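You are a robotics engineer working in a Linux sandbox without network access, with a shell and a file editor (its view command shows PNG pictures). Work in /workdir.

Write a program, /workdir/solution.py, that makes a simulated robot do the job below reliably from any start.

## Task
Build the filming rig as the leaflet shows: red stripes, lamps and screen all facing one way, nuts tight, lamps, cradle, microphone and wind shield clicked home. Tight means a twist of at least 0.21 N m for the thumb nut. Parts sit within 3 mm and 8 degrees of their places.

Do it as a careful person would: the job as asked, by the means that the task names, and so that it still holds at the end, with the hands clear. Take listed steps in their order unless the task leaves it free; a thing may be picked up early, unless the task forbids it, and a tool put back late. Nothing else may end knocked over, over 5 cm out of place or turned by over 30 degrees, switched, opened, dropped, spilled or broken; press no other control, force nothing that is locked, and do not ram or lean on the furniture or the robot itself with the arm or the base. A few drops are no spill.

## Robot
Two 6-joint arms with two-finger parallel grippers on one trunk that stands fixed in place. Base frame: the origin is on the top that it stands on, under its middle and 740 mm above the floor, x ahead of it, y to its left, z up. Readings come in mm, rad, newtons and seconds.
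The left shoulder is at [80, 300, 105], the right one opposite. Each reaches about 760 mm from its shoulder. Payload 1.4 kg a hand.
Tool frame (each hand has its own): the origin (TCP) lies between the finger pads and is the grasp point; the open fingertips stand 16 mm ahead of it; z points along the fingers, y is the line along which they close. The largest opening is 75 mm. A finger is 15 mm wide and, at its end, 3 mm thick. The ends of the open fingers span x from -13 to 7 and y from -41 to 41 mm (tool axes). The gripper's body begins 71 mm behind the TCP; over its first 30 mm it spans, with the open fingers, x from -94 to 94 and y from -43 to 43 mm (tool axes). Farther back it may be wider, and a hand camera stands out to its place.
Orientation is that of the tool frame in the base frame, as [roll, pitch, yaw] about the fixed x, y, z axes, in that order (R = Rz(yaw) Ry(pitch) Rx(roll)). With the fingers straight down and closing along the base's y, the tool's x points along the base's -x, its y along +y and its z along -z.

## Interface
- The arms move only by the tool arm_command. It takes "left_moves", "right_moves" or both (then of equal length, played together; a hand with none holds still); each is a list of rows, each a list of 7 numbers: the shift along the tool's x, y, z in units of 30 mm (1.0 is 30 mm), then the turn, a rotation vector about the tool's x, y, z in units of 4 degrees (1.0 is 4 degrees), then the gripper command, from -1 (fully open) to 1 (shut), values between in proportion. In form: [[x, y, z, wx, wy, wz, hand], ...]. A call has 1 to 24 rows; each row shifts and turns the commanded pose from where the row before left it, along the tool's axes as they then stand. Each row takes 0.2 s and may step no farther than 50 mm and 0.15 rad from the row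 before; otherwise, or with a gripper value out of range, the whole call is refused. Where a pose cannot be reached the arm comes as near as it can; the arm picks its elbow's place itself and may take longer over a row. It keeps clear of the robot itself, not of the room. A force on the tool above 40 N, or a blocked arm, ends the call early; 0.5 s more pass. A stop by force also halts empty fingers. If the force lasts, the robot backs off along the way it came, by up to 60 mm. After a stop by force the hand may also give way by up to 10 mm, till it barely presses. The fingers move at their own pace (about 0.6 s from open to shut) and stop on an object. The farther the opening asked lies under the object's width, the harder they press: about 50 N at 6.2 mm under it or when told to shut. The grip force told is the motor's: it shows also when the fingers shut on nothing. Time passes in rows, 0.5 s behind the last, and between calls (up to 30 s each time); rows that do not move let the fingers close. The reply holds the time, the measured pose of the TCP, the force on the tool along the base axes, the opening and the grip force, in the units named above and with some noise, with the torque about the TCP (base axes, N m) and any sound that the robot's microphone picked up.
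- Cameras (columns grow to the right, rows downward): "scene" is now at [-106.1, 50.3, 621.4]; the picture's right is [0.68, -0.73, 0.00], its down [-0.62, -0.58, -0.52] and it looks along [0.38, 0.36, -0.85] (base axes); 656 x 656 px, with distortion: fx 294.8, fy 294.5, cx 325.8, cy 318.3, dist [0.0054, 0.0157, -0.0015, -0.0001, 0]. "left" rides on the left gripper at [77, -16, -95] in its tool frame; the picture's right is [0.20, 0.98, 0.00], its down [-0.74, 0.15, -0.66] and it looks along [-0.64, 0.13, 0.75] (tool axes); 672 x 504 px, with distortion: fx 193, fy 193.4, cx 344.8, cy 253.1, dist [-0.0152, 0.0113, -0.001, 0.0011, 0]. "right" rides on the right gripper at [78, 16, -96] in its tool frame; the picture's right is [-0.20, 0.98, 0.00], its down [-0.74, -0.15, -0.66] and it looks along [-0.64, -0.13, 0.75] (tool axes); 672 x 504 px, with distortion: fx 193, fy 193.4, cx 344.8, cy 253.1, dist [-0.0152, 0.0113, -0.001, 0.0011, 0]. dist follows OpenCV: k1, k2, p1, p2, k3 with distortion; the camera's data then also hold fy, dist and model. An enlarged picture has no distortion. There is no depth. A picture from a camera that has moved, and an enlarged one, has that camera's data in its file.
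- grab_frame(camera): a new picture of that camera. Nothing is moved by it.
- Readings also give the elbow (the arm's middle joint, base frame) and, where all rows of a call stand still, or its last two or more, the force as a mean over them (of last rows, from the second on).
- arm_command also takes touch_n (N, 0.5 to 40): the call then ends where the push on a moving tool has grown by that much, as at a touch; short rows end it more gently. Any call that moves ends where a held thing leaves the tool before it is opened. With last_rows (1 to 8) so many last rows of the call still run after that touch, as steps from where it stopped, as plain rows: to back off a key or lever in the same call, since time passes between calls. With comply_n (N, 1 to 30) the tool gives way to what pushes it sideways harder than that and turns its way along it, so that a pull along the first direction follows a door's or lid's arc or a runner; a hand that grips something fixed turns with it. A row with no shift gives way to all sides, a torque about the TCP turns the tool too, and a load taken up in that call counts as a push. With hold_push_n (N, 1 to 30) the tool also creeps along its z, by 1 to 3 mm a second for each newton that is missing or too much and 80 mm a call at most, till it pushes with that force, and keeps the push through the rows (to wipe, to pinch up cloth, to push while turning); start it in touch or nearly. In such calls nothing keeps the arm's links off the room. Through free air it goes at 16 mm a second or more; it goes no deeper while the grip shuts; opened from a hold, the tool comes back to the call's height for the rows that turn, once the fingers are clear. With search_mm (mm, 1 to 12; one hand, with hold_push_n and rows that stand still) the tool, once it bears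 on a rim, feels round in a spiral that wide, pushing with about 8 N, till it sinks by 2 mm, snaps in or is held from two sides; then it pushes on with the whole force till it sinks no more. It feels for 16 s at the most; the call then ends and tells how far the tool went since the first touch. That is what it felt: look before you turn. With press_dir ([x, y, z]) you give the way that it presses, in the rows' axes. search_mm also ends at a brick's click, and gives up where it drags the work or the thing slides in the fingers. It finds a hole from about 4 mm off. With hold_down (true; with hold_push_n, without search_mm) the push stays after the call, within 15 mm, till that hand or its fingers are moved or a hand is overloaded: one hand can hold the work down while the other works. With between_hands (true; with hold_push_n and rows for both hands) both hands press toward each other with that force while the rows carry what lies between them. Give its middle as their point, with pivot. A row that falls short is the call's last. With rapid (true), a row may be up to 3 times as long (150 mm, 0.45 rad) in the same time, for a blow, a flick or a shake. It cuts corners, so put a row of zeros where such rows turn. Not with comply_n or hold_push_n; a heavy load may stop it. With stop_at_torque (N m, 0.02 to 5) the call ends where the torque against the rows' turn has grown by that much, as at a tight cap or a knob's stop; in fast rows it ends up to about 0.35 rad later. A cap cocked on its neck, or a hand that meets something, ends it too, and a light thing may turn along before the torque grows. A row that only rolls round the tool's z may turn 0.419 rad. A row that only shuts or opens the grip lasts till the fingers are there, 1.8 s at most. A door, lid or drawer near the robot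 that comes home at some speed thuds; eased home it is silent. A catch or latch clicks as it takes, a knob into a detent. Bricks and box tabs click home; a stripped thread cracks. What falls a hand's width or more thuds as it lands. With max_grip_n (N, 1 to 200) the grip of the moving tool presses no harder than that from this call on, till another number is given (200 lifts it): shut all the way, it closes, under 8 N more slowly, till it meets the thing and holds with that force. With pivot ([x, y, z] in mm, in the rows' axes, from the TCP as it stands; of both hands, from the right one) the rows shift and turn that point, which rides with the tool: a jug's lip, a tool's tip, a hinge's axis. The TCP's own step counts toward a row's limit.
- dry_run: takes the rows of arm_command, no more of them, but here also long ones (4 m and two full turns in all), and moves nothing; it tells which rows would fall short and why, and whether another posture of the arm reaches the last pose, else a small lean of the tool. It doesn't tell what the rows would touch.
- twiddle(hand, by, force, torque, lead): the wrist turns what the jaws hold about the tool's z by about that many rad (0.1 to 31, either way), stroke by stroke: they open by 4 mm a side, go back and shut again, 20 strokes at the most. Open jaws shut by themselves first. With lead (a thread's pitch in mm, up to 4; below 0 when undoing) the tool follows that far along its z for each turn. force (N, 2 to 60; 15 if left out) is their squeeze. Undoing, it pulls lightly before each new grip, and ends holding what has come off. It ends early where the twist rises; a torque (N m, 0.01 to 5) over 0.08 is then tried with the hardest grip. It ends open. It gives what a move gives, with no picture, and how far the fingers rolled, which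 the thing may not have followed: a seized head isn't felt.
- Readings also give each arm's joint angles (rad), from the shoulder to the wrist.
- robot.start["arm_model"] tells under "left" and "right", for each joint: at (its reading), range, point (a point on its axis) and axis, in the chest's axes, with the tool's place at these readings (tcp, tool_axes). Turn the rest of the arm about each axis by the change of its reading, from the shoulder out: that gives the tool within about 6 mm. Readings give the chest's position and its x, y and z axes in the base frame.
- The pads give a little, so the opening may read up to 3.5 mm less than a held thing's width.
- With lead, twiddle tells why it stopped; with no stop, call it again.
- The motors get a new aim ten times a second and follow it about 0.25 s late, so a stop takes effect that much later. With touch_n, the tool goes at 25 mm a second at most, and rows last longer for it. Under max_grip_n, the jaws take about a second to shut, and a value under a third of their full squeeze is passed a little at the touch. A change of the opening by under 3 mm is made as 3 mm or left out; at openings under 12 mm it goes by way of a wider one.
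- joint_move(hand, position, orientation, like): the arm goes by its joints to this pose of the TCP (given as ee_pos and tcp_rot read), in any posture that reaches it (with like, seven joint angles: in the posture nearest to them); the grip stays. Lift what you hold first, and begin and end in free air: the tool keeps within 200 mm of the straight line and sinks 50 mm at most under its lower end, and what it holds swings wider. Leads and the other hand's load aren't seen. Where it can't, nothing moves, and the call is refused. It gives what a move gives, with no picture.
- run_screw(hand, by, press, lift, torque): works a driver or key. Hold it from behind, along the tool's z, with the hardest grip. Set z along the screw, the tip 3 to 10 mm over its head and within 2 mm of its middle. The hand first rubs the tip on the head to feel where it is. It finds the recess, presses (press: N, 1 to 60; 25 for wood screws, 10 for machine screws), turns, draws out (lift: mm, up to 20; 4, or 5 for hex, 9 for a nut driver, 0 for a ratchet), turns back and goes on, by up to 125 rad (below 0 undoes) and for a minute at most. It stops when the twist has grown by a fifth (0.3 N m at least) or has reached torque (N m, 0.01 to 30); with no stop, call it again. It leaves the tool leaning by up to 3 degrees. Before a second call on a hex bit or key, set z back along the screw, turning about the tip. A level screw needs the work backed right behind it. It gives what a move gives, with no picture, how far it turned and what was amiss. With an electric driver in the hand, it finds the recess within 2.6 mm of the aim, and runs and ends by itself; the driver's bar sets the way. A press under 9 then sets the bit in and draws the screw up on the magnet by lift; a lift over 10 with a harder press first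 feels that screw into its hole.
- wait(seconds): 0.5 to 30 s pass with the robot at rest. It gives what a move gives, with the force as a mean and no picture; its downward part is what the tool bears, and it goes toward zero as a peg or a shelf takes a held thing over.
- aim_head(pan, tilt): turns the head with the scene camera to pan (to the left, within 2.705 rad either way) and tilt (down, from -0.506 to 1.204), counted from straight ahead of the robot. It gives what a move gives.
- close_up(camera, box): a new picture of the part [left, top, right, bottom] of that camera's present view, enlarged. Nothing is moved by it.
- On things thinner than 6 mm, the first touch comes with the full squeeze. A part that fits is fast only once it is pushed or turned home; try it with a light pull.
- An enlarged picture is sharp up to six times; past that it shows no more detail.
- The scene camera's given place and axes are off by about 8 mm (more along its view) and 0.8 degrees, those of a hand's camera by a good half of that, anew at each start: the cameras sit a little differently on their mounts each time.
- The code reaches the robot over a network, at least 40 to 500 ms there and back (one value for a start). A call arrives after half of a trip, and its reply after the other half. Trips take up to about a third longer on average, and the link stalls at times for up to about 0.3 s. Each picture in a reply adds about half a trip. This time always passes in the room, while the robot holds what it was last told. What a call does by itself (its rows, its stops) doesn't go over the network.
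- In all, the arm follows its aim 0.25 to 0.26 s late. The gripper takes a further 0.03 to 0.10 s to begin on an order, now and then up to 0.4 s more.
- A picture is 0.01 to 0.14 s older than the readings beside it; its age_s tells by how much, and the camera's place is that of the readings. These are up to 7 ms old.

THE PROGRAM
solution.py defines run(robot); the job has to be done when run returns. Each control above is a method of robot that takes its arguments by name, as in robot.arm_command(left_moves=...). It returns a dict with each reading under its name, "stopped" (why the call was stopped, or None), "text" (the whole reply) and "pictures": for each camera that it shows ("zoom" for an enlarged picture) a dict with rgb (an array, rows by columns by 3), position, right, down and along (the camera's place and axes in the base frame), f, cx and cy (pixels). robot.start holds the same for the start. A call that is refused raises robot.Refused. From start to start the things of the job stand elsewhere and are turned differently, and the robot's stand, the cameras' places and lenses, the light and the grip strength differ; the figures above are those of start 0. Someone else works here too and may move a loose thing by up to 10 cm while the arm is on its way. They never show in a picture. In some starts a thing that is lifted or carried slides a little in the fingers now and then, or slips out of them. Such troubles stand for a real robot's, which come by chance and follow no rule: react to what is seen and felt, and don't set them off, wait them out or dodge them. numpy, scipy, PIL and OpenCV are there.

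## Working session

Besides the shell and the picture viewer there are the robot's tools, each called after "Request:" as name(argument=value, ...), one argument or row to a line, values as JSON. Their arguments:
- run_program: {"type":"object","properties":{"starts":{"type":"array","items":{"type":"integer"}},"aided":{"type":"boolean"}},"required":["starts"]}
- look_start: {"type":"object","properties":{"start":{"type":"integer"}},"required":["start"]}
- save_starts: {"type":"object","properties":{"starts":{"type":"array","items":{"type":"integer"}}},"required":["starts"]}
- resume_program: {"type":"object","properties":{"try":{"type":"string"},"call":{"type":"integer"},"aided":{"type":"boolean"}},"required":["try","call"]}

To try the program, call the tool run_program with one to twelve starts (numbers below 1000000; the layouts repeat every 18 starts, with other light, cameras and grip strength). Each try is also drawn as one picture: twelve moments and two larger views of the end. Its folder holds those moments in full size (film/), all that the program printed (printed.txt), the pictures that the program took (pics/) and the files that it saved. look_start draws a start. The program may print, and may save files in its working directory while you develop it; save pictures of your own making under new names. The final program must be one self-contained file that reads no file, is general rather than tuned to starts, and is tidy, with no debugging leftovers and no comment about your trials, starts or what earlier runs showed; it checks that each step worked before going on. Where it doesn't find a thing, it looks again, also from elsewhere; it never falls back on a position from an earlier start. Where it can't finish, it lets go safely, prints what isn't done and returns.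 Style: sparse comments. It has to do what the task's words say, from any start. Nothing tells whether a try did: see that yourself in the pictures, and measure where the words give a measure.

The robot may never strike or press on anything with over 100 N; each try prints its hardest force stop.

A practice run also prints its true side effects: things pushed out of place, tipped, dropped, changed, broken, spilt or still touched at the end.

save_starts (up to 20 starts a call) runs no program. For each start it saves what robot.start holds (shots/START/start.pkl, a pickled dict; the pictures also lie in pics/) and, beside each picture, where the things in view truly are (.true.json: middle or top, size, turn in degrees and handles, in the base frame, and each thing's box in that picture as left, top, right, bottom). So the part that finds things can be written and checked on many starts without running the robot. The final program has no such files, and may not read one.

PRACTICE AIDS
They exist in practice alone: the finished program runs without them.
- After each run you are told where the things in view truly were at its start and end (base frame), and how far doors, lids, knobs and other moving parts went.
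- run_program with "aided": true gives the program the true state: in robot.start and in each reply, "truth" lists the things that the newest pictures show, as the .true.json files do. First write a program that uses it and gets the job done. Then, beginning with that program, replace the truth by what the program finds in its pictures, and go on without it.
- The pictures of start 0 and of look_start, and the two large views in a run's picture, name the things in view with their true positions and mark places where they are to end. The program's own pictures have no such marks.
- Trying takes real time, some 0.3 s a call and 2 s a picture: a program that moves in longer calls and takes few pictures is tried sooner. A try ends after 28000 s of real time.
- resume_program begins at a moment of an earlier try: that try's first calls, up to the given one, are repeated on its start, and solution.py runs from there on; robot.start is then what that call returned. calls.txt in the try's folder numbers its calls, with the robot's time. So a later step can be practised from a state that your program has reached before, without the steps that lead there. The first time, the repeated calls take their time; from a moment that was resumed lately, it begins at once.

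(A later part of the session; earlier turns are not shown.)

View /workdir/pics/sheet.png

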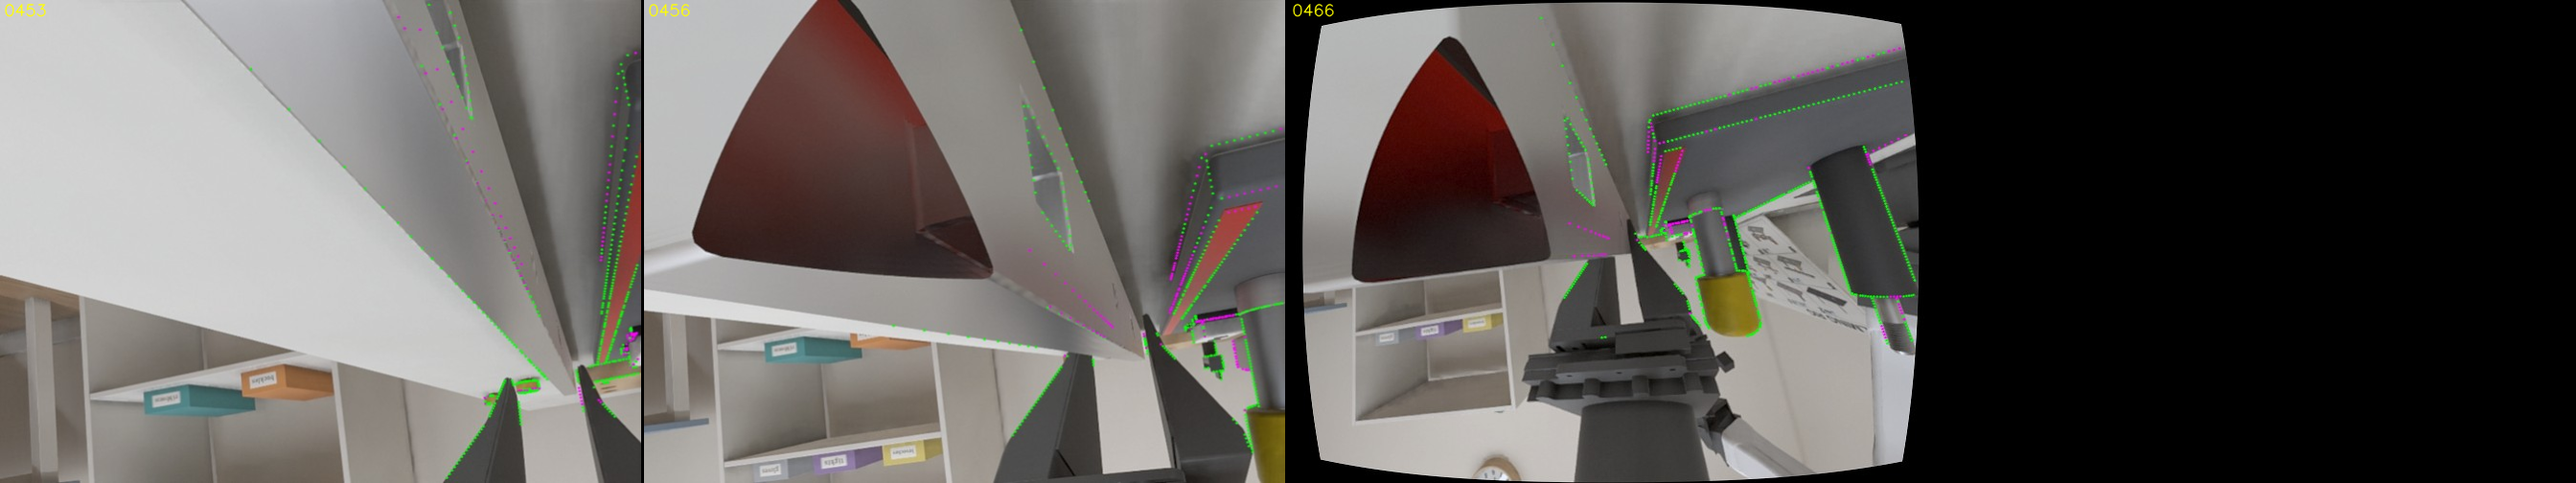

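```bash
cd /workdir; wc -l src/*.py; cat build.sh; ls
```

```text
    81 src/10_math.py
   162 src/20_shape.py
   133 src/25_models.py
   155 src/30_vision.py
    84 src/40_arm.py
   223 src/50_world.py
   268 src/55_motion.py
   167 src/60_eye.py
   257 src/65_grasp.py
   106 src/66_scan.py
   262 src/68_scene.py
   476 src/70_task.py
  2374 total
#!/bin/bash
cd /workdir; cat src/*.py > core.py
__pycache__
build.sh
bundle.pkl
bundle.py
cams.pkl
core.py
dev.py
devlib.py
ed.py
fallen.py
find_t.py
fing.pkl
geo.py
kin.py
knock.py
lay.py
old
ov.py
ph.py
pics
plan_t.py
pv.py
rd.py
rep.py
rest_t.py
runs
sheet.py
shots
solution.py
sp.py
src
st.py
start0
stiff.py
t1.py
t10.py
t11.py
t12.py
t13.py
t14.py
t15.py
t16.py
t17.py
t18.py
t19.py
t2.py
t20.py
t21.py
t3.py
t4.py
t5.py
t6.py
t7.py
t8.py
t9.py
tr.py
tru.py
viz.py
```

```bash
cd /workdir; cat src/70_task.py | head -520
```

```text
PITCH = 1.25
PUSHES = (8, 13, 19, 25, 30, 34)


class Seat:
    """Where a part is to end, on the thing that takes it."""

    def __init__(self, body, parent, place):
        self.body, self.parent, self.place, self.part = body, parent, place, PARTS[body.kind]
        self.turn, self.clicked, self.stuck, self.misses = 0, False, False, 0
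        body.homes.append((parent, self.local))

    @property
    def local(self):
        return frame(self.place, yaw=self.turn)

    @property
    def pose(self):
        return self.parent.pose @ self.local

    @property
    def aim(self):
        """After a few misses the part is aimed beside where the seat is seen, each time another way."""
        n = max(0, self.misses - 1)
        way = np.array([np.cos(2.4 * n), np.sin(2.4 * n) * (1.8 if self.body.kind == "phone" else 1)])
        return way * 0.8 * np.sqrt(n % 9)

    def offset(self):
        """How far the part is off to the side where it enters, and how high it is."""
        T = inv(self.pose) @ self.body.pose
        return np.r_[apply(T, EZ * max(0, self.part.entry - T[2, 3]))[:2], T[2, 3]]

    def entered(self):
        T = inv(self.pose) @ self.body.pose
        faces_right = len(self.part.turns) > 1 or abs(yaw_of(T)) < 8
        return norm(T[:2, 3]) < 3.5 and lean_of(T) < 8 and faces_right and -4 < T[2, 3] < max(4, self.part.entry - 2)

    def goal(self, arm, height, aside=(0, 0)):
        """The tool's pose that holds the part at a height over the seat."""
        aside = self.aim + aside
        pose = self.pose @ frame((*aside, height)) @ inv(self.body.local)
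        mouth = apply(self.pose, (*aside, max(height, self.part.entry)))
        return arm.leaned(pose, mouth, self.pose[:3, 1] if self.body.kind in ("bar", "phone") else None)


class Builder(Scene):
    def steps(self):
        base, bar, lamps = self.base, self.bar, self.lamps
        yield Seat(self.remote, base, (*BRACKET, 13.5))
        yield Seat(self.microphone, base, (*SOCKET, 14))
        yield Seat(self.shield, self.microphone, (0, 0, 57))
        yield from (Seat(tube, base, (*post, 12)) for tube, post in zip(self.tubes, POSTS))
        yield Seat(bar, base, (-40, 0, 92))
        yield from (Seat(nut, base, (*post, 106)) for nut, post in zip(self.nuts, POSTS))
        yield Seat(self.cradle, bar, (0, 0, 2))
        yield from (Seat(lamp, bar, (0, y, 2)) for lamp, y in zip(lamps, (135, -135)))
        yield from (Seat(battery, lamp, (-16.5, 0, 34)) for battery, lamp in zip(self.batteries, lamps))
        yield from (Seat(filter_, lamp, (12.4, 0, 26)) for filter_, lamp in zip(self.filters, lamps))
        yield Seat(self.phone, self.cradle, (0, 0, 40))

    def install(self, seat, tries=10):
        body = seat.body
        for attempt in range(tries):
            try:
                if attempt:
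                    self.recover(body)
                self.locate(seat.parent.root)
                self.locate(body.root)
                if not self.holder(body) and (seat.stuck or not seat.entered()):
                    self.pick(seat)
                if self.holder(body):
                    self.set_in(self.ready_hand(seat), seat)
                else:
                    self.look_at(self.left, body)
                return self.screw_down(self.left, seat) if body.kind == "nut" else self.finish(seat)
            except Lost:
                raise
            except Trouble as trouble:
                print(f"Trouble with the {body.kind}: {trouble}.")
        raise Trouble(f"the {body.kind} cannot be set in")

    def recover(self, body):
        """Gets the hands, and the part if it is still held, clear of all else."""
        if (holder := self.holder(body)) and not holder.holds:
            self.lose(body)
        holder = self.holder(body)
        for arm in self.arms:
            if arm is not holder:
                if arm.width or arm.squeeze > 1.5:
                    arm.grip(arm.gap + 12)
                if arm.clearance(arm.pose) < 12:
                    with suppress(Trouble):
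                        if holder:
                            arm.draw_back(60)
                        else:
                            arm.rise(40)
        if holder:
            self.lift(holder, body)

    def park(self):
        for body in self.world.bodies:
            if body.kind in PARTS and self.holder(body):
                with suppress(Trouble):
                    self.recover(body)
                    if arm := self.holder(body):
                        self.put_down(arm, body)
        for arm in (self.right, self.left):
            if norm(between(arm.pose, arm.home)[:3]) > 40:
                with suppress(Trouble):
                    arm.travel(arm.home)

    def approach(self, arm, goal, height):
        """Goes to goal(height) and looks; the right hand, whose errors are less known, first looks from higher up."""
        self.make_way(arm)
        if arm is self.right:
            with suppress(Trouble):
                arm.travel(goal(height + 45))
                self.look(arm)
        arm.travel(goal(height))
        self.look(arm)

    # Picking up

    def plan_pick(self, seat):
        if grasp := choose_grasp(self.left, seat.body, seat.pose):
            return self.left, grasp
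        self.calibrate_right()
        if grasp := choose_grasp(self.right, seat.body, seat.pose):
            return self.right, grasp
        for relay in self.relays(seat, 6, seat.body.pose[2, 2] < -0.5):
            if plan := relay.from_table():
                return plan
        # The part has to be laid down another way first.
        places = {arm: self.free_spot(arm, seat.body) for arm in self.arms}
        plans = {(arm, grasp): grasp.cost + way_down(arm, seat.body, grasp, places[arm])[0]
                 for arm in self.arms for grasp in relay.picks(arm)}
        if min(plans.values(), default=np.inf) == np.inf:
            raise Trouble("there is no way to hold it")
        return min(plans, key=plans.get)

    def relays(self, seat, margin, overturned):
        """The way to the seat and, for an overturned part, the one to a spot where it can be set on its feet."""
        yield Relay(self.arms, seat.body, seat.pose, margin)
        if overturned:
            yield Relay(self.arms, seat.body, self.free_spot(self.right, seat.body), margin)

    def pick(self, seat):
        """Looks from above the planned grasp, planning anew while the part is not where it was thought."""
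        body, unseen = seat.body, 0

        def above(margin):
            pose = body.pose @ grasp.pose
            pose = shifted(pose, (body.corners[:, 2].max() - pose[2, 3] + 18 + margin) * EZ)
            return arm.leaned(pose, pose[:3, 3])

        def as_planned():
            change = between(planned, body.pose)
            return not body.root.misses and norm(change[:3]) < 12 and (len(seat.part.turns) > 1 or norm(change[3:]) < 12 * DEG)

        for _ in range(5):
            self.locate(body.root)
            (arm, grasp), planned = self.plan_pick(seat), body.pose
            arm.aim_fingers(grasp.width + 16)
            self.approach(arm, above, 12)
            if as_planned():
                arm.move(above(3))
                arm.learn()
                self.close_look(arm, body)
                if not self.sees(arm, body):
                    unseen += 1
                    if unseen % 2 == 0 and not body.root.misses:
                        self.lose(body)
                elif as_planned():
                    self.seize(arm, body, grasp, EZ)
                    self.lift(arm, body)
                    return self.look(arm)
        raise Trouble("it is not seen clearly")

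    def seize(self, arm, body, grasp, back):
        """Stops short of the grasp for a last look, and shuts the fingers on the part."""
        arm.move(shifted(body.pose @ grasp.pose, 4 * back))
        arm.learn()
        self.close_look(arm, body)
        if not self.sees(arm, body, least=0.36 if PARTS[body.kind].glassy else 0.58):
            raise Trouble("it is not between the fingers")
        arm.settle(body.pose @ grasp.pose, within=1, tries=2)
        if np.ptp(body.corners[:, 2]) < 10 and not self.holder(body):
            arm.move(body.pose @ grasp.pose, push=3)
        soft = PARTS[body.kind].soft
        arm.grip(0, grasp.width, 7 if soft else 200)
        if not arm.holds or not -3.5 - 9 * soft < arm.gap - grasp.width < 3.5:
            raise Trouble("the fingers missed it")
        self.take_hold(arm, body, grasp)

    def take_hold(self, arm, body, grasp):
        """The pads centre the part between them and set it square."""
        world = self.world
        arm.grasp, body.astray, body.misses = grasp, None, 0
        world.attach(body, arm.tool)
        world.loosen(body, (0.3, 3, 0.3), (4, 0.7, 4), arm.pose)
        R = arm.pose[:3, :3]
        miss = between(body.pose @ grasp.pose, arm.pose)
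        rows = world.relative(body, arm.tool, arm.pose[:3, 3])
        ways = np.array([np.r_[R[:, 1], 0, 0, 0], np.r_[0, 0, 0, R[:, 0]], np.r_[0, 0, 0, R[:, 2]]])
        world.measure(ways @ rows, ways @ miss, (0.2, 0.4 * DEG, 0.4 * DEG))

    def lift(self, arm, body):
        """Lifts a part clear, and again if its weight has sagged the arm."""
        room = Obstacles(self.world.things())
        for _ in range(2):
            points = cloud([body], frame())
            if rise := next((rise for rise in range(0, 130, 5) if room.gap(points + rise * EZ) > 10), 130):
                arm.rise(rise + 5)
                arm.learn(25)

    def let_go(self, arm, body):
        arm.grip(arm.grasp.width + 10)
        if arm.grasp.final:
            arm.rise(body.corners[:, 2].max() - arm.pose[2, 3] + 26)
        else:
            arm.draw_back(stand_off(body, arm.grasp) + 10)

    def put_down(self, arm, body):
        """Sets a part down on a free spot."""
        cost, rest = way_down(arm, body, replace(arm.grasp, pose=inv(body.local)), self.free_spot(arm, body))
        if cost == np.inf:
            raise Trouble("there is no way to put it down")
        goal = rest @ inv(body.local)
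        self.make_way(arm)
        arm.travel(shifted(goal, 25 * EZ))
        self.look(arm)
        goal = rest @ inv(body.local)
        arm.settle(shifted(goal, 6 * EZ), tries=1)
        arm.move(shifted(goal, -EZ), step=3)
        self.world.put(body, None, rest, 3, 3)
        body.astray = body.pose
        self.let_go(arm, body)

    # Changing hands

    def ready_hand(self, seat):
        """Passes a part from hand to hand till one holds it so that it can be set in."""
        body = seat.body
        for _ in range(3):
            arm, seat.turn = self.holder(body), 0
            arm.grasp = held = replace(arm.grasp, pose=inv(body.local), cost=0)
            ways = list(product(seat.part.turns, sorted({grasp.drop for grasp in seat.part.grasps})))
            grasps = [replace(held, drop=drop, cost=drop / 8).turned(turn) for turn, drop in ways]
            cost, k = Holds(arm, body, grasps, seat.pose, seat.part.entry, 2.5 * held.final).best(range(len(grasps)))
            if cost < np.inf:
                seat.turn, held.drop = ways[k]
                return arm
            self.calibrate_right()
            plans = (relay.from_hand(arm, held) for relay in self.relays(seat, 3.5, held.pose[2, 2] > 0.5))
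            if not (plan := next(filter(None, plans), None)):
                break
            self.hand_over(arm, body, *plan)
        self.put_down(self.holder(body), body)
        raise Trouble("it has to be picked up anew")

    def hand_over(self, giver, body, grasp, pose):
        taker, back = self.other(giver), stand_off(body, grasp)
        self.make_way(giver)
        giver.travel(pose @ inv(body.local))
        self.look(giver)
        taker.aim_fingers(grasp.width + 16)
        taker.travel(body.pose @ grasp.pose @ frame(-(back + FAR) * EZ), wary=True)
        self.look(taker)
        for away in (back + 25, back):
            if not self.sees(taker, body, 12):
                raise Trouble("the other hand does not see it")
            taker.settle(body.pose @ grasp.pose @ frame(-away * EZ), tries=1)
            self.close_look(taker, body)
        self.seize(taker, body, grasp, -taker.pose[:3, 2])
        giver.grip(giver.grasp.width + 12)
        giver.draw_back(stand_off(body, giver.grasp) + 10)
        taker.learn(25)
        self.make_way(taker)
        self.look(taker)

    # Setting in

    def set_in(self, arm, seat):
        body, part, planned = seat.body, seat.part, seat.pose
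        arm.heard, seat.stuck = "", False
        self.approach(arm, partial(seat.goal, arm), part.entry + part.rim + 16)
        if seat.parent.root.misses or norm(between(planned, seat.pose)[:3]) > 15:
            raise Trouble("its seat is not where it was")
        for _ in range(4):
            self.line_up(arm, seat)
            if self.lower(arm, seat):
                break
            seat.misses += 1
        else:
            raise Trouble("it does not go in")
        with suppress(Trouble):
            for force in () if arm.grasp.drop else PUSHES[1:] if part.clicks and not part.soft else (4,):
                if "snap" not in arm.heard:
                    arm.move(seat.goal(arm, max(0, seat.offset()[2] - 2)), push=force, at=seat.pose[:3, 3])
            arm.move(seat.goal(arm, seat.offset()[2]))
        seat.clicked = "snap" in arm.heard
        self.world.put(body, seat.parent, seat.local @ frame(7.4 * EZ * (body.kind == "nut")), (0.3, 0.3, 0.5), 0.7)
        self.let_go(arm, body)
        self.look(arm)

    def line_up(self, arm, seat):
        top = seat.part.entry + seat.part.rim
        for height in (top + 7, top + 4):
            arm.move(seat.goal(arm, height), step=6)
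            arm.learn()
            self.close_look(arm, seat.body, height - seat.part.entry + 5)
            if seat.body is self.phone:     # the hand's camera sees it only end on
                self.look_with_head(seat.body)
        if seat.parent.root.share < 0.45:
            seat.parent.root.misses += 1
            raise Trouble("its seat is not seen")
        for _ in range(4):
            arm.move(seat.goal(arm, top + 2))
            arm.learn()
            if norm(seat.offset()[:2] - seat.aim) < 0.7:
                break

    def lower(self, arm, seat):
        """Lowers a part step by step, feeling round in widening circles wherever it is held up."""
        end = arm.grasp.drop + 2 * seat.part.clicks
        while (height := seat.offset()[2]) > end + 3:
            goal = max(end - 2, height - 11)
            arm.move(seat.goal(arm, goal), step=2.5)
            if (height := seat.offset()[2]) > max(goal + 4, end + 3):
                for radius in (2, 3.5, 5):
                    turn = np.arange(16) * np.pi / 6 + radius
                    circle = radius * np.r_[0.5, np.ones(13), 0.5, 0] * [np.cos(turn), np.sin(turn)]
                    path = [(height - 3.5, aside) for aside in circle.T] + [(max(end - 2, height - 7), (0, 0))]
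                    arm.follow([seat.goal(arm, *step) for step in path])
                    if seat.offset()[2] < min(end + 5, seat.part.entry - 1.3):
                        return True
                    if seat.offset()[2] < max(height - 2.5, end + 3):
                        break
                else:
                    return False
        return True

    def finish(self, seat):
        """Sees that a part is home, and presses on it if it is not."""
        body = seat.body
        for presses_left in (2, 1, 0):
            if seat.clicked or (height := self.height_of(seat)) < 3 and not seat.part.clicks:
                break
            if presses_left:
                self.press_on(seat, PUSHES if seat.part.clicks else (3, 7))
            elif height > 4:
                seat.stuck = True
                raise Trouble("it sticks")
            elif seat.part.clicks:
                print(f"The {body.kind} looks to be home, but no click was heard.")
        self.world.put(body, seat.parent, seat.local, 0.3, 0.7)

    def height_of(self, seat):
        body = seat.body
        self.world.loosen(body, (0.8, 0.8, 6), (1.5, 1.5, 0))
        self.close_look(self.looker, body, -8)
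        if not (self.sees(self.looker, body, 5, 10) and seat.entered()):
            self.lose(body)
            raise Trouble("it is not in its place")
        return seat.offset()[2]

    def press_on(self, seat, forces):
        """Presses on top of a part with the shut fingers, harder each time, till it clicks."""
        body = seat.body
        corners = body.shape.corners
        top = corners[corners[:, 2] > body.top - 0.1]
        top = np.r_[(top.min(0) + top.max(0))[:2] / 2, body.top]
        poses = [Grasp(tool_pose(top, heading, tilt) @ frame(-16 * EZ), 0, tilt / 5 + 2 * abs(np.sin(heading * DEG)))
                 for heading in ANY_TURN for tilt in range(0, 45, 5)]
        for arm in (self.looker, self.other(self.looker)):
            cost, k = Holds(arm, body, poses, body.pose, 10).best(range(len(poses)))
            if cost < np.inf:
                break
        else:
            return
        self.make_way(arm)
        arm.travel(shifted(body.pose @ poses[k].pose, 14 * EZ))
        self.close_look(arm, body)
        arm.grip(2)
        pose, arm.heard = body.pose @ poses[k].pose, ""
        arm.settle(shifted(pose, 8 * EZ), within=1.5)
        with suppress(Trouble):
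            arm.move(pose, step=3)
            for force in forces:
                if "snap" not in arm.heard:
                    arm.move(pose, push=force, at=apply(pose, 16 * EZ))
        seat.clicked = "snap" in arm.heard
        arm.move(shifted(pose, 15 * EZ))
        arm.aim_fingers(50)
        arm.rise(10)
        self.look(arm)

    # The nuts; headings count from the line between the arm's foot and the post

    def over_nut(self, arm, seat, heading, height):
        at = seat.pose[:3, 3] + (height + 19) * EZ
        return arm.leaned(tool_pose(at, arm.bearing(at) + heading, 0), at - 10 * EZ)

    def swing(self, arm, seat, heading, height, **options):
        """Turns the hand about the post, ending at a height of the nut over its seat."""
        now = arm.tool_at(arm.target)
        start = wrap(np.arctan2(-now[0, 1], now[1, 1]) / DEG - arm.bearing(seat.pose[:3, 3])), now[2, 3] - seat.pose[2, 3] - 19
        path = np.linspace(start, (heading, height), int(abs(heading - start[0]) / 7.5) + 2)[1:]
        arm.follow([self.over_nut(arm, seat, *step) for step in path], **options)

    @contextmanager
    def gripping(self, arm, seat, heading):
        """Turns the open hand back, sees how high the nut is, and holds it there meanwhile."""
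        nut, base = seat.body, seat.parent
        self.swing(arm, seat, heading, seat.offset()[2])
        arm.sync()
        self.close_look(arm, nut, 8)
        height = np.clip(seat.offset()[2], 0, 9)
        if norm(between(arm.pose, self.over_nut(arm, seat, heading, height))[:3]) > 2.5:
            arm.move(self.over_nut(arm, seat, heading, height))
        arm.grip(0, 29)
        if abs(arm.gap - 29) > 2.5:
            raise Trouble("the fingers missed it")
        self.world.attach(nut, arm.tool)
        try:
            yield height
        finally:
            local = frame(seat.place + np.clip(seat.offset()[2], 0, 9) * EZ, yaw=yaw_of(inv(base.pose) @ nut.pose))
            self.world.put(nut, base, local, (0.2, 0.2, 1), (0.3, 0.3, 8))
            arm.grip(42)

    def screw_down(self, arm, seat):
        """Turns a nut down its post, stroke by stroke, till it is tight."""
        self.make_way(arm)
        arm.aim_fingers(42)
        arm.travel(self.over_nut(arm, seat, 75, 34))
        self.look(arm)
        height = self.height_of(seat)
        arm.move(self.over_nut(arm, seat, 75, height), step=6)
        for _ in range(30):
            resists = True
            with self.gripping(arm, seat, 75) as height, suppress(Trouble):
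                self.swing(arm, seat, -75, height - PITCH * 150 / 360 - 0.5, stop_at_torque=0.3)
                resists = arm.twist(-EZ, seat.pose[:3, 3]) > 0.4
            if resists and self.tighten(arm, seat):
                return arm.rise(35)
        raise Trouble("it does not come tight")

    def tighten(self, arm, seat):
        """Turns on in small steps till the twist is ample, or stays high while the pads slip."""
        twists = []
        with self.gripping(arm, seat, 45) as height:
            for heading in range(40, -45, -5):
                self.swing(arm, seat, heading, height)
                twists.append(arm.twist(-EZ, seat.pose[:3, 3]))
                if tight := twists[-1] > 0.7 or sum(twist > 0.47 for twist in twists) > 4:
                    break
            arm.move(arm.pose)
        if tight and height > 2.5:
            raise Trouble("it jams above the bar")
        return tight


def run(robot):
    builder = Builder(robot)
    to_do = list(builder.steps())
    try:
        builder.survey()
        while to_do:
            builder.install(to_do[0])
            to_do.pop(0)
    except Trouble as trouble:
        print(f"Stopped: {trouble}. Not in place: {', '.join(seat.body.kind for seat in to_do)}.")
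    builder.park()
```

```bash
cd /workdir; cat src/65_grasp.py src/66_scan.py
```

```text
@dataclass(eq=False)
class Grasp:
    pose: np.ndarray        # the tool's, in the part's frame
    width: float
    cost: float = 0
    drop: float = 0         # how far the part is left to slide home by itself
    final: bool = False     # whether it is meant for setting the part in

    def turned(self, turn):
        return replace(self, pose=frame(yaw=turn) @ self.pose)


@dataclass(eq=False)
class Part:
    """How a kind of part is held and set in."""
    grasps: list            # those that suit its seat
    pinches: list           # (axis, width, points) of all places where it can be held at all
    entry: float            # height over its seat at which it enters what takes it
    turns: tuple = (0,)     # turns about its axis that change nothing
    clicks: bool = False
    soft: bool = False
    glassy: bool = False    # whether its outline fades when it is seen edge on
    rim: float = 0          # how far a wall beside the entry stands higher

    @cache
    def any_grasps(self):
        return [Grasp(frame(point, np.roll(np.eye(3), axis - 1, 0) @ rot(EY * angle * DEG)) @ frame(-tip * EZ, yaw=flip),
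                      width, tip / 6 + norm(np.subtract(point, points[0])) / 60)
                for axis, width, points in self.pinches for point in points
                for angle in ANY_TURN for flip in (0, 180) for tip in (0, 6, 10, 13, 15.2)]


def holds(width, points, headings, tilts, drops=(0,)):
    """Earlier points, small tilts and short drops are preferred."""
    return [Grasp(tool_pose(point, heading, tilt), width, 0.6 * rank + abs(tilt) / 12 + drop / 8, drop, True)
            for rank, point in enumerate(points) for heading in headings for tilt in tilts for drop in drops]


def spots(xs, ys, zs):
    return list(product(*map(np.atleast_1d, (xs, ys, zs))))


ANY_TURN, FLATS, ALONG, ACROSS = tuple(range(0, 360, 15)), tuple(range(0, 360, 30)), (0, 180), (-90, 90)
PARTS = {
    "remote": Part(holds(29.5, [(0, 0, 19)], ACROSS, (0, 10, -10, 20)),
                   [(0, 29.5, spots(0, (0, 16, -16), 9)), (1, 49.2, spots(0, 0, 9))], 5.5),
    "microphone": Part(holds(21.8, spots(0, 0, (44, 50)), (0,), (0, 10, 20)),
                       [(1, 21.8, spots(0, 0, (35, 20, 50)))], 12, ANY_TURN, clicks=True),
    "shield": Part(holds(34, [(0, 0, 24)], (0,), (0, 10, 20, 30)),
                   [(1, 34, spots(0, 0, (20, 9, 28)))], 23, ANY_TURN, clicks=True, soft=True),
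    "tube": Part(holds(21.8, spots(0, 0, (50, 60)), (0,), range(0, 45, 5), (0, 15, 30)),
                 [(1, 21.8, spots(0, 0, (40, 15, 65)))], 110, ANY_TURN),
    "bar": Part(holds(35.6, spots(0, (0, 25, -25, 45, -45, 60, -60), 19), ACROSS, range(-10, 25, 5)),
                [(0, 35.6, spots(0, (0, 45, -45), 7)), (2, 14, spots(0, (30, -30), 7))], 30),
    "nut": Part(holds(29, spots(0, 0, (19, 17)), (0,), range(0, 50, 5), (8,)), [(1, 29, spots(0, 0, 10))], 16.5, FLATS),
    "cradle": Part(holds(59.8, [(-7, 0, 69), (-8, 0, 72)], ALONG, range(-10, 45, 5))
                   + holds(19.6, [(0, 0, 34)], ACROSS, range(-20, 35, 5)),
                   [(0, 19.6, spots(0, 0, 24)), (1, 19.6, spots(0, 0, 22)), (1, 59.8, spots(-7, 0, 66)),
                    (0, 17.2, spots(0, (40, -40, 62, -62), 42)), (2, 15.5, spots(-5, (45, -45), 44))], 12, clicks=True),
    "lamp": Part(holds(53.6, spots(0, 0, (52, 58, 46, 64)) + [(6, 0, 64)], ALONG, range(-10, 45, 5)),
                 [(1, 53.6, spots((3, -4, 10), 0, (47, 32, 62))), (0, 35.7, spots(-8, 0, (42, 52))),
                  (2, 49.6, spots(0, (18, -18), 47)), (1, 18, spots(0, 0, 17))], 12, clicks=True),
    "battery": Part(holds(35.6, [(-1, 0, 51), (0, 0, 45)], ALONG, range(-10, 55, 5), (0, 4, 11))
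                    + holds(11.7, spots(0, 0, (52, 46)), ACROSS, range(-45, 70, 5), (4, 11)),
                    [(1, 35.6, spots(0, 0, (27, 10, 44))), (0, 11.7, spots(0, (0, 9, -9), (27, 10, 44))),
                     (2, 53.9, spots(0, 0, 27))], 28, rim=10),
    "filter": Part(holds(45.6, spots(-2, 0, (55, 48)), ALONG, range(-10, 55, 5), (8, 15))
                   + holds(3.4, spots(0, 0, (57, 50)), ACROSS, range(-45, 70, 5), (8, 15)),
                   [(1, 45.6, spots(0, 0, (31, 12, 50))), (0, 3.4, spots(0, (0, 13, -13), (31, 10, 52))),
                    (2, 61.9, spots(0, 0, 31))], 46, glassy=True),
    "phone": Part(holds(8.4, spots(0, (0, 20, -20, 45, -45, 58, -58), (56, 42)), ACROSS, range(-45, 80, 5)),
                  [(0, 8.4, spots(0, (0, 30, -30, 56, -56), (54, 17))), (2, 70.6, spots(0, (0, 28, -28), 35.3))], 19,
                  glassy=True, rim=15),
}
MEETINGS = [(340, 0, 180), (320, -60, 200), (380, 60, 160), (300, 20, 240)]
FAR = 65    # how far short of a part the other hand first stops, its errors being unknown there


def strain(arm, goals, slack=0):
    """How awkward pairs of tool poses are, each a grasp and the way out of it; inf where out of reach."""
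    costs, likely = np.full(len(goals), np.inf), goals[:, 0, 2, 2] < 0.3
    if likely.any():
        q = arm.joints_for(goals[likely]).reshape(-1, 2, 6)
        room, gap = arm.chain.room(q), np.nan_to_num(arm.chain.self_gap(q), nan=-99).min(1)
        fits = (room[:, 0] + slack > 1.5) & (room[:, 1] + slack > -1.5) & (gap + slack > 3)
        room = room.min(1)
        cost = (12 - room).clip(0) / 4 + (2 - room).clip(0) + (20 - gap).clip(0) / 10 + np.abs(q[..., 5]).max(1) ** 2 / 3
        cost += np.abs(q[:, 0, 4] - np.pi / 2)
        costs[likely] = np.where(fits, cost, np.inf)
    return costs


class Holds:
    """One arm's grasps on a part at one pose, where it is picked up or, with an entry, set in."""

    def __init__(self, arm, body, grasps, pose, entry=None, slack=0):
        self.arm, self.body, self.grasps, self.pose, self.entry, self.slack = arm, body, grasps, pose, entry, slack
        self.room = Obstacles(arm.world.things(but=body))
        goals = [[shifted(pose @ grasp.pose, rise * EZ) for rise in self.rises(grasp)[::2]] for grasp in grasps]
        self.floor = strain(arm, np.reshape(goals, (-1, 2, 4, 4)), slack) + [grasp.cost / 2 for grasp in grasps]

    def rises(self, grasp):
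        return (0, 45, 15) if self.entry is None else (grasp.drop, (grasp.drop + self.entry) / 2, self.entry + 3)

    def cost(self, k):
        grasp = self.grasps[k]
        points = apply(grasp.pose, self.arm.opened(grasp.width + (16 if self.entry is None else 8))[0])
        gap = min(self.room.gap(apply(self.pose, points) + rise * EZ, 8) for rise in self.rises(grasp))
        if self.entry is None:
            gap = min(gap, *(self.body.shape.distance(points + rise * self.pose[2, :3], 8) + 2 for rise in (0, 15)))
        return self.floor[k] + (8 - gap) / 4 + max(0, 3 - gap) if gap + self.slack > 0.8 else np.inf

    def best(self, among):
        """The least cost among some of the grasps, and which one has it."""
        best = np.inf, -1
        for k in sorted(among, key=self.floor.__getitem__):
            if self.floor[k] >= best[0]:
                break
            best = min(best, (self.cost(k), k))
        return best


def variants(part):
    """A part's grasps in all of its turns, and the indices of each one's turns."""
    grasps = [grasp.turned(turn) for grasp in part.grasps for turn in part.turns]
    return grasps, np.arange(len(grasps)).reshape(len(part.grasps), -1)


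def choose_grasp(arm, body, end):
    """The grasp that serves both ends of a part's way best, if there is one."""
    part = PARTS[body.kind]
    grasps, groups = variants(part)
    ends = Holds(arm, body, grasps, body.pose), Holds(arm, body, grasps, end, part.entry)
    floor = sum(holds.floor[groups].min(1) for holds in ends)
    best = np.inf, None
    for group in np.argsort(floor):
        if floor[group] >= best[0]:
            break
        (pick_cost, k), (place_cost, _) = (holds.best(groups[group]) for holds in ends)
        if pick_cost + place_cost < best[0]:
            best = pick_cost + place_cost, grasps[k]
    return best[1]


def unlike(grasps, count, usable):
    """The first usable grasps that differ from each other."""
    found, poses = [], np.zeros((0, 4, 4))
    for grasp in grasps:
        if len(found) < count and (np.abs((poses - grasp.pose) * (25, 25, 25, 1)).max((1, 2)) > 9).all():
            if grasp := usable(grasp):
                found.append(grasp)
                poses = np.vstack([poses, grasp.pose[None]])
    return found


def stand_off(body, grasp):
    """How far a hand has to draw back from a grasp for its fingertips to clear the part."""
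    points = apply(inv(grasp.pose), body.shape.skin)
    return 20 - points[np.abs(points[:, 0]) < 25, 2].min()


class Relay:
    """Plans how a part passes from hand to hand till one of them can set it in."""

    def __init__(self, arms, body, end, margin):
        self.other, self.body, self.part, self.end = dict(zip(arms, arms[::-1])), body, PARTS[body.kind], end
        self.room, self.margin, self.meetings_left = Obstacles(arms[0].world.things(but=body)), margin, 80

    def from_table(self):
        """The arm that is to pick the part up, and its grasp; None if there is no way."""
        for hops in (1, 2):
            for arm in reversed(self.other):
                if link := self.link(arm, self.picks(arm), hops):
                    return arm, link[0]

    def from_hand(self, arm, grasp):
        """The other hand's grasp, and the part's pose where they meet; None if there is no way."""
        if link := self.link(arm, (grasp,), 1) or self.link(arm, (grasp,), 2):
            return link[1:]

    @cache
    def picks(self, arm):
        up = self.body.pose[2, :3]
        grasps = [grasp.turned(turn) for turn in self.part.turns for axis in [up @ rot(EZ * turn * DEG)]
                  for grasp in self.part.any_grasps() if axis @ grasp.pose[:3, 2] < -0.65 and abs(axis @ grasp.pose[:3, 1]) < 0.5]
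        grasps = [replace(g, cost=2 * g.cost + 8 * abs(up @ g.pose[:3, 1]) + 5 * (1 + up @ g.pose[:3, 2])) for g in grasps]
        holds = Holds(arm, self.body, grasps, self.body.pose)
        index = {grasps[k]: k for k in np.argsort(holds.floor) if holds.floor[k] < np.inf}
        return tuple(unlike(index, 25, lambda g: (cost := holds.cost(index[g])) < np.inf and replace(g, cost=cost)))

    @cache
    def middles(self, arm):
        grasps = sorted((g for g in self.part.any_grasps() if g.cost < 2.2), key=lambda g: g.cost)
        grasps = unlike(grasps, 250, lambda g: self.slides_off(arm, g) and g)
        return [grasp.turned(turn) for grasp in grasps for turn in self.part.turns if turn in (0, 30, 60, 90, 120, 150)]

    @cache
    def ends(self, arm):
        grasps, groups = variants(self.part)
        holds = Holds(arm, self.body, grasps, self.end, self.part.entry)
        rated = [replace(grasp, cost=holds.best(group)[0]) for grasp, group in zip(self.part.grasps, groups)]
        return [grasp.turned(turn) for grasp in rated if grasp.cost < np.inf for turn in self.part.turns if turn % 30 == 0]

    @cache
    def link(self, giver, givens, hops):
        """The best grasp to pass on, the one to take the part with, and the part's pose meanwhile."""
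        taker = self.other[giver]
        takens = self.ends(taker) if hops == 1 else self.middles(taker) if self.ends(giver) else []
        if not givens or not takens:
            return None
        a, b = (np.array([[*apply(g.pose, (-25, 0, -100)), g.cost] for g in grasps]) for grasps in (givens, takens))
        apart = norm(a[:, None, :3] - b[:, :3], axis=2)
        costs = np.where(apart > 110, a[:, 3:] + 1.5 * b[:, 3] + (190 - apart).clip(0) / 25, np.inf)
        for k in np.argsort(costs, None)[:min(1500, np.isfinite(costs).sum())]:
            given, taken = givens[k // len(b)], takens[k % len(b)]
            if self.get_along(giver, given, taker, taken) and (hops == 1 or self.link(taker, (taken,), 1)):
                if (pose := self.meeting(giver, given, taker, taken)) is not None:
                    return given, taken, pose

    @cache
    def slides_off(self, arm, grasp):
        points = arm.opened(grasp.width + 16)[0]
        return all(self.body.shape.distance(apply(grasp.pose, points - back * EZ), 3) > 1.5 for back in (0, 15, 30))

    def get_along(self, giver, given, taker, taken):
        """Whether one hand can come and the other one go without touching."""
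        if not (self.slides_off(giver, given) and self.slides_off(taker, taken)):
            return False
        points, solids = taker.opened(taken.width + 16)[0], giver.opened(given.width + 12)[1]
        T = inv(given.pose) @ taken.pose
        steps = [(coming, going, self.margin) for coming, going in ((0, 0), (15, 0), (0, 15), (35, 0), (0, 35))]
        return all(solids.gap(apply(T, points - coming * EZ) + going * EZ, margin, table=False) >= margin
                   for coming, going, margin in steps + [(stand_off(self.body, taken) + FAR, 0, 25)])

    def meeting(self, giver, given, taker, taken):
        self.meetings_left -= 1
        if self.meetings_left < 0:
            return None
        poses = self.offers(giver) @ frame(R=given.pose[:3, :3].T) @ frame(-(given.pose[:3, 3] + taken.pose[:3, 3]) / 2)
        costs, hands = np.zeros(len(poses)), [cloud([self.body], self.body.pose)]
        for arm, grasp, away in ((taker, taken, FAR), (giver, given, 15)):
            way = np.array([grasp.pose, grasp.pose @ frame(-(stand_off(self.body, grasp) + away) * EZ)])
            left = np.isfinite(costs)
            costs[left] += strain(arm, poses[left, None] @ way, -8)
            hands += [apply(T, arm.opened(grasp.width + 16)[0]) for T in way]
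        hands = np.vstack(hands)
        for k in np.argsort(costs)[:min(60, np.isfinite(costs).sum())]:
            if self.room.gap(apply(poses[k], hands), 25) >= 25:
                return poses[k]

    @cache
    def offers(self, arm):
        return np.array([tool_pose(point, arm.bearing(np.array(point)) + swing, tilt) @ frame(yaw=roll)
                         for point in MEETINGS for swing in range(-60, 61, 20) for tilt in range(0, 106, 15)
                         for roll in range(-100, 101, 25)])


def resting_poses(body):
    """The ways a part can lie or stand on a level top, with its middle over the origin."""
    hulls = [ConvexHull(corners) for _, corners in body.shape.solids]
    centre = np.average([(hull.min_bound + hull.max_bound) / 2 for hull in hulls], 0, [hull.volume for hull in hulls])
    faces, poses = ConvexHull(body.shape.corners).equations, []
    for face in faces:
        down, height = face[:3], -face @ np.r_[centre, 1]
        stable = (faces @ np.r_[centre + (height - 0.01) * down, 1]).max() < 0
        alike = [abs(T[2, 2] + down[2]) if len(PARTS[body.kind].turns) > 1 else norm(T[2, :3] + down) for T in poses]
        if stable and min(alike, default=1) > 0.2:
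            R = Rotation.align_vectors([-EZ], [down])[0].as_matrix()
            poses.append(frame(np.r_[-(R @ body.shape.middle)[:2], -face[3]], R))
    return poses


def way_down(arm, body, grasp, spot):
    """The cost of the best way to lay a held part at a spot, low or else upright, and the part's pose there."""
    rests = [frame(yaw=yaw) @ rest for rest in resting_poses(body) for yaw in ANY_TURN]
    costs = [apply(rest, body.shape.middle)[2] / 2 + 24 * (body.top < 45) * (1 - rest[2, 2]) for rest in rests]
    grasps = [Grasp(rest @ grasp.pose, grasp.width, cost) for rest, cost in zip(rests, costs)]
    cost, k = Holds(arm, body, grasps, spot, 20).best(range(len(grasps)))
    return cost, spot @ rests[k]


def pulled(image, by):
    """Each pixel takes the value that lies some way from it."""
    return cv2.warpAffine(image, np.c_[np.eye(2), -by], image.shape[1::-1], borderMode=cv2.BORDER_REPLICATE)


class Scan:
    """Tries many poses of a fallen part against one picture, whose edges are smeared over some mm."""

    def __init__(self, eye, view, body, place, smear):
        self.view, self.body, self.smear = view, Body(body.kind, None), smear
        known = [b for b in eye.world.known() if b is not eye.camera]
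        tops = [b for b in known if b.parent is None and b.kind in ("base", "lamp tray", "phone tray")]
        self.ground = np.zeros(np.int32(np.ptp(TABLE, axis=0) / CELL)[::-1], np.float32)
        for b in tops:
            corners = apply(b.pose, b.shape.solids[0][1])
            cv2.fillConvexPoly(self.ground, cv2.convexHull(np.int32((corners[:, :2] - TABLE[0]) / CELL)), corners[:, 2].max())
        self.skin = np.vstack([body.shape.corners, body.shape.skin[::len(body.shape.skin) // 40]])
        reach = smear * view.f[0] / view.project(place)[1]
        disc = cv2.getStructuringElement(cv2.MORPH_ELLIPSE, (2 * int(0.6 * reach) + 1,) * 2)
        free = cv2.erode(eye.uncovered(view, [b for b in known if b not in tops]), disc)
        step = max(0.8, reach / 5)
        image = cv2.GaussianBlur(view.rgb, (0, 0), 0.6 * step + 0.2)
        self.paints = np.unique(np.vstack([body.shape.samples(np.full(3, far)) for far in (500, -500)])[:, 12])
        matches = [np.float32(paint_match(image, PAINTS[int(paint)])) for paint in self.paints]
        ways = step * np.array([(np.cos(a), np.sin(a)) for a in np.arange(16) * np.pi / 8])
        changes = [norm(pulled(image, way) - pulled(image, -way), axis=2) for way in ways[:8]]
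        self.maps = np.zeros((len(matches), 16, *free.shape), np.float32)
        for k, way in enumerate(ways):
            change = changes[k % 8]
            crest = (change > 2.2 * changes[(k + 4) % 8]) & (change >= np.maximum(pulled(change, way), pulled(change, -way)))
            contrast = (change / (image.mean(2) + 0.12)) ** 2
            strength = crest * free * contrast / (contrast + 0.1 ** 2)
            for maps, match in zip(self.maps, matches):
                near = cv2.dilate(strength * np.maximum(pulled(match, 2 * way), pulled(match, 3 * way)), disc)
                maps[k] = cv2.GaussianBlur(near, (0, 0), 0.4 * reach) - np.where(free, 0.35, 0.1)

    def best_shift(self, pose, span):
        """The best score and pose among level shifts of a pose, each set down on what lies under it."""
        steps = self.smear * np.arange(-(span // self.smear), span // self.smear + 1)
        shifts = np.array(spots(steps, steps, 0.0))
        points = apply(pose, self.skin) + shifts[:, None]
        under = cv2.remap(self.ground, np.float32((points[..., :2] - TABLE[0]) / CELL), None, cv2.INTER_NEAREST)
        shifts[:, 2] = (under - points[..., 2]).max(1)
        self.body.local = shifted(pose, shifts[len(shifts) // 2])
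        e = Edges(self.view, [self.body], [self.body], 70)
        if len(e.uv) < 12:
            return -1, pose
        uv = self.view.project(e.points + (shifts - shifts[len(shifts) // 2])[:, None])[0]
        col, row = np.rint(uv.clip(0, self.view.size - 1)).astype(int).T
        way = np.rint(np.arctan2(*e.normal.T[::-1]) * 8 / np.pi).astype(int) % 16
        scores = self.maps[np.searchsorted(self.paints, e.paint), way, row.T, col.T] @ np.bincount(e.edge)[e.edge] ** -0.5
        return scores.max(), shifted(pose, shifts[scores.argmax()])

    def lying(self, places, span):
        """The part's resting poses in all turns, each at its best shift from each place."""
        found = []
        for rest in resting_poses(self.body):
            radius = norm(apply(rest, self.skin)[:, :2], axis=1).max()
            upright = len(PARTS[self.body.kind].turns) > 1 and abs(rest[2, 2]) > 0.99
            for yaw in np.linspace(0, 360, 1 if upright else int(2.2 * radius / self.smear) + 6, endpoint=False):
                found += [self.best_shift(frame(place, yaw=yaw) @ rest, span) for place in places]
        return found

    def leaning(self, found):
        """Adds the best of some poses, leaned at random, since a part may lie against something."""
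        rng, middle = np.random.default_rng(0), self.body.shape.middle
        radii = norm(np.cross(np.eye(3), np.ptp(self.skin, axis=0) / 2), axis=1)
        for spread in (12, 8, 5, 3):
            for pose in self.apart(found, 15, 7):
                turns = rng.normal(size=(12, 3)) * spread / radii
                found += [self.best_shift(pose @ twisted(frame(), np.r_[0, 0, 0, turn], middle), 8) for turn in turns]
        return found

    def apart(self, found, count, distance, points=None):
        """The best poses that differ from each other by some distance of these points."""
        points, poses = self.skin if points is None else points, []
        for _, pose in sorted(found, key=lambda item: -item[0]):
            if len(poses) < count and all(norm(apply(pose - other, points), axis=-1).mean() > distance for other in poses):
                poses.append(pose)
        return poses
```

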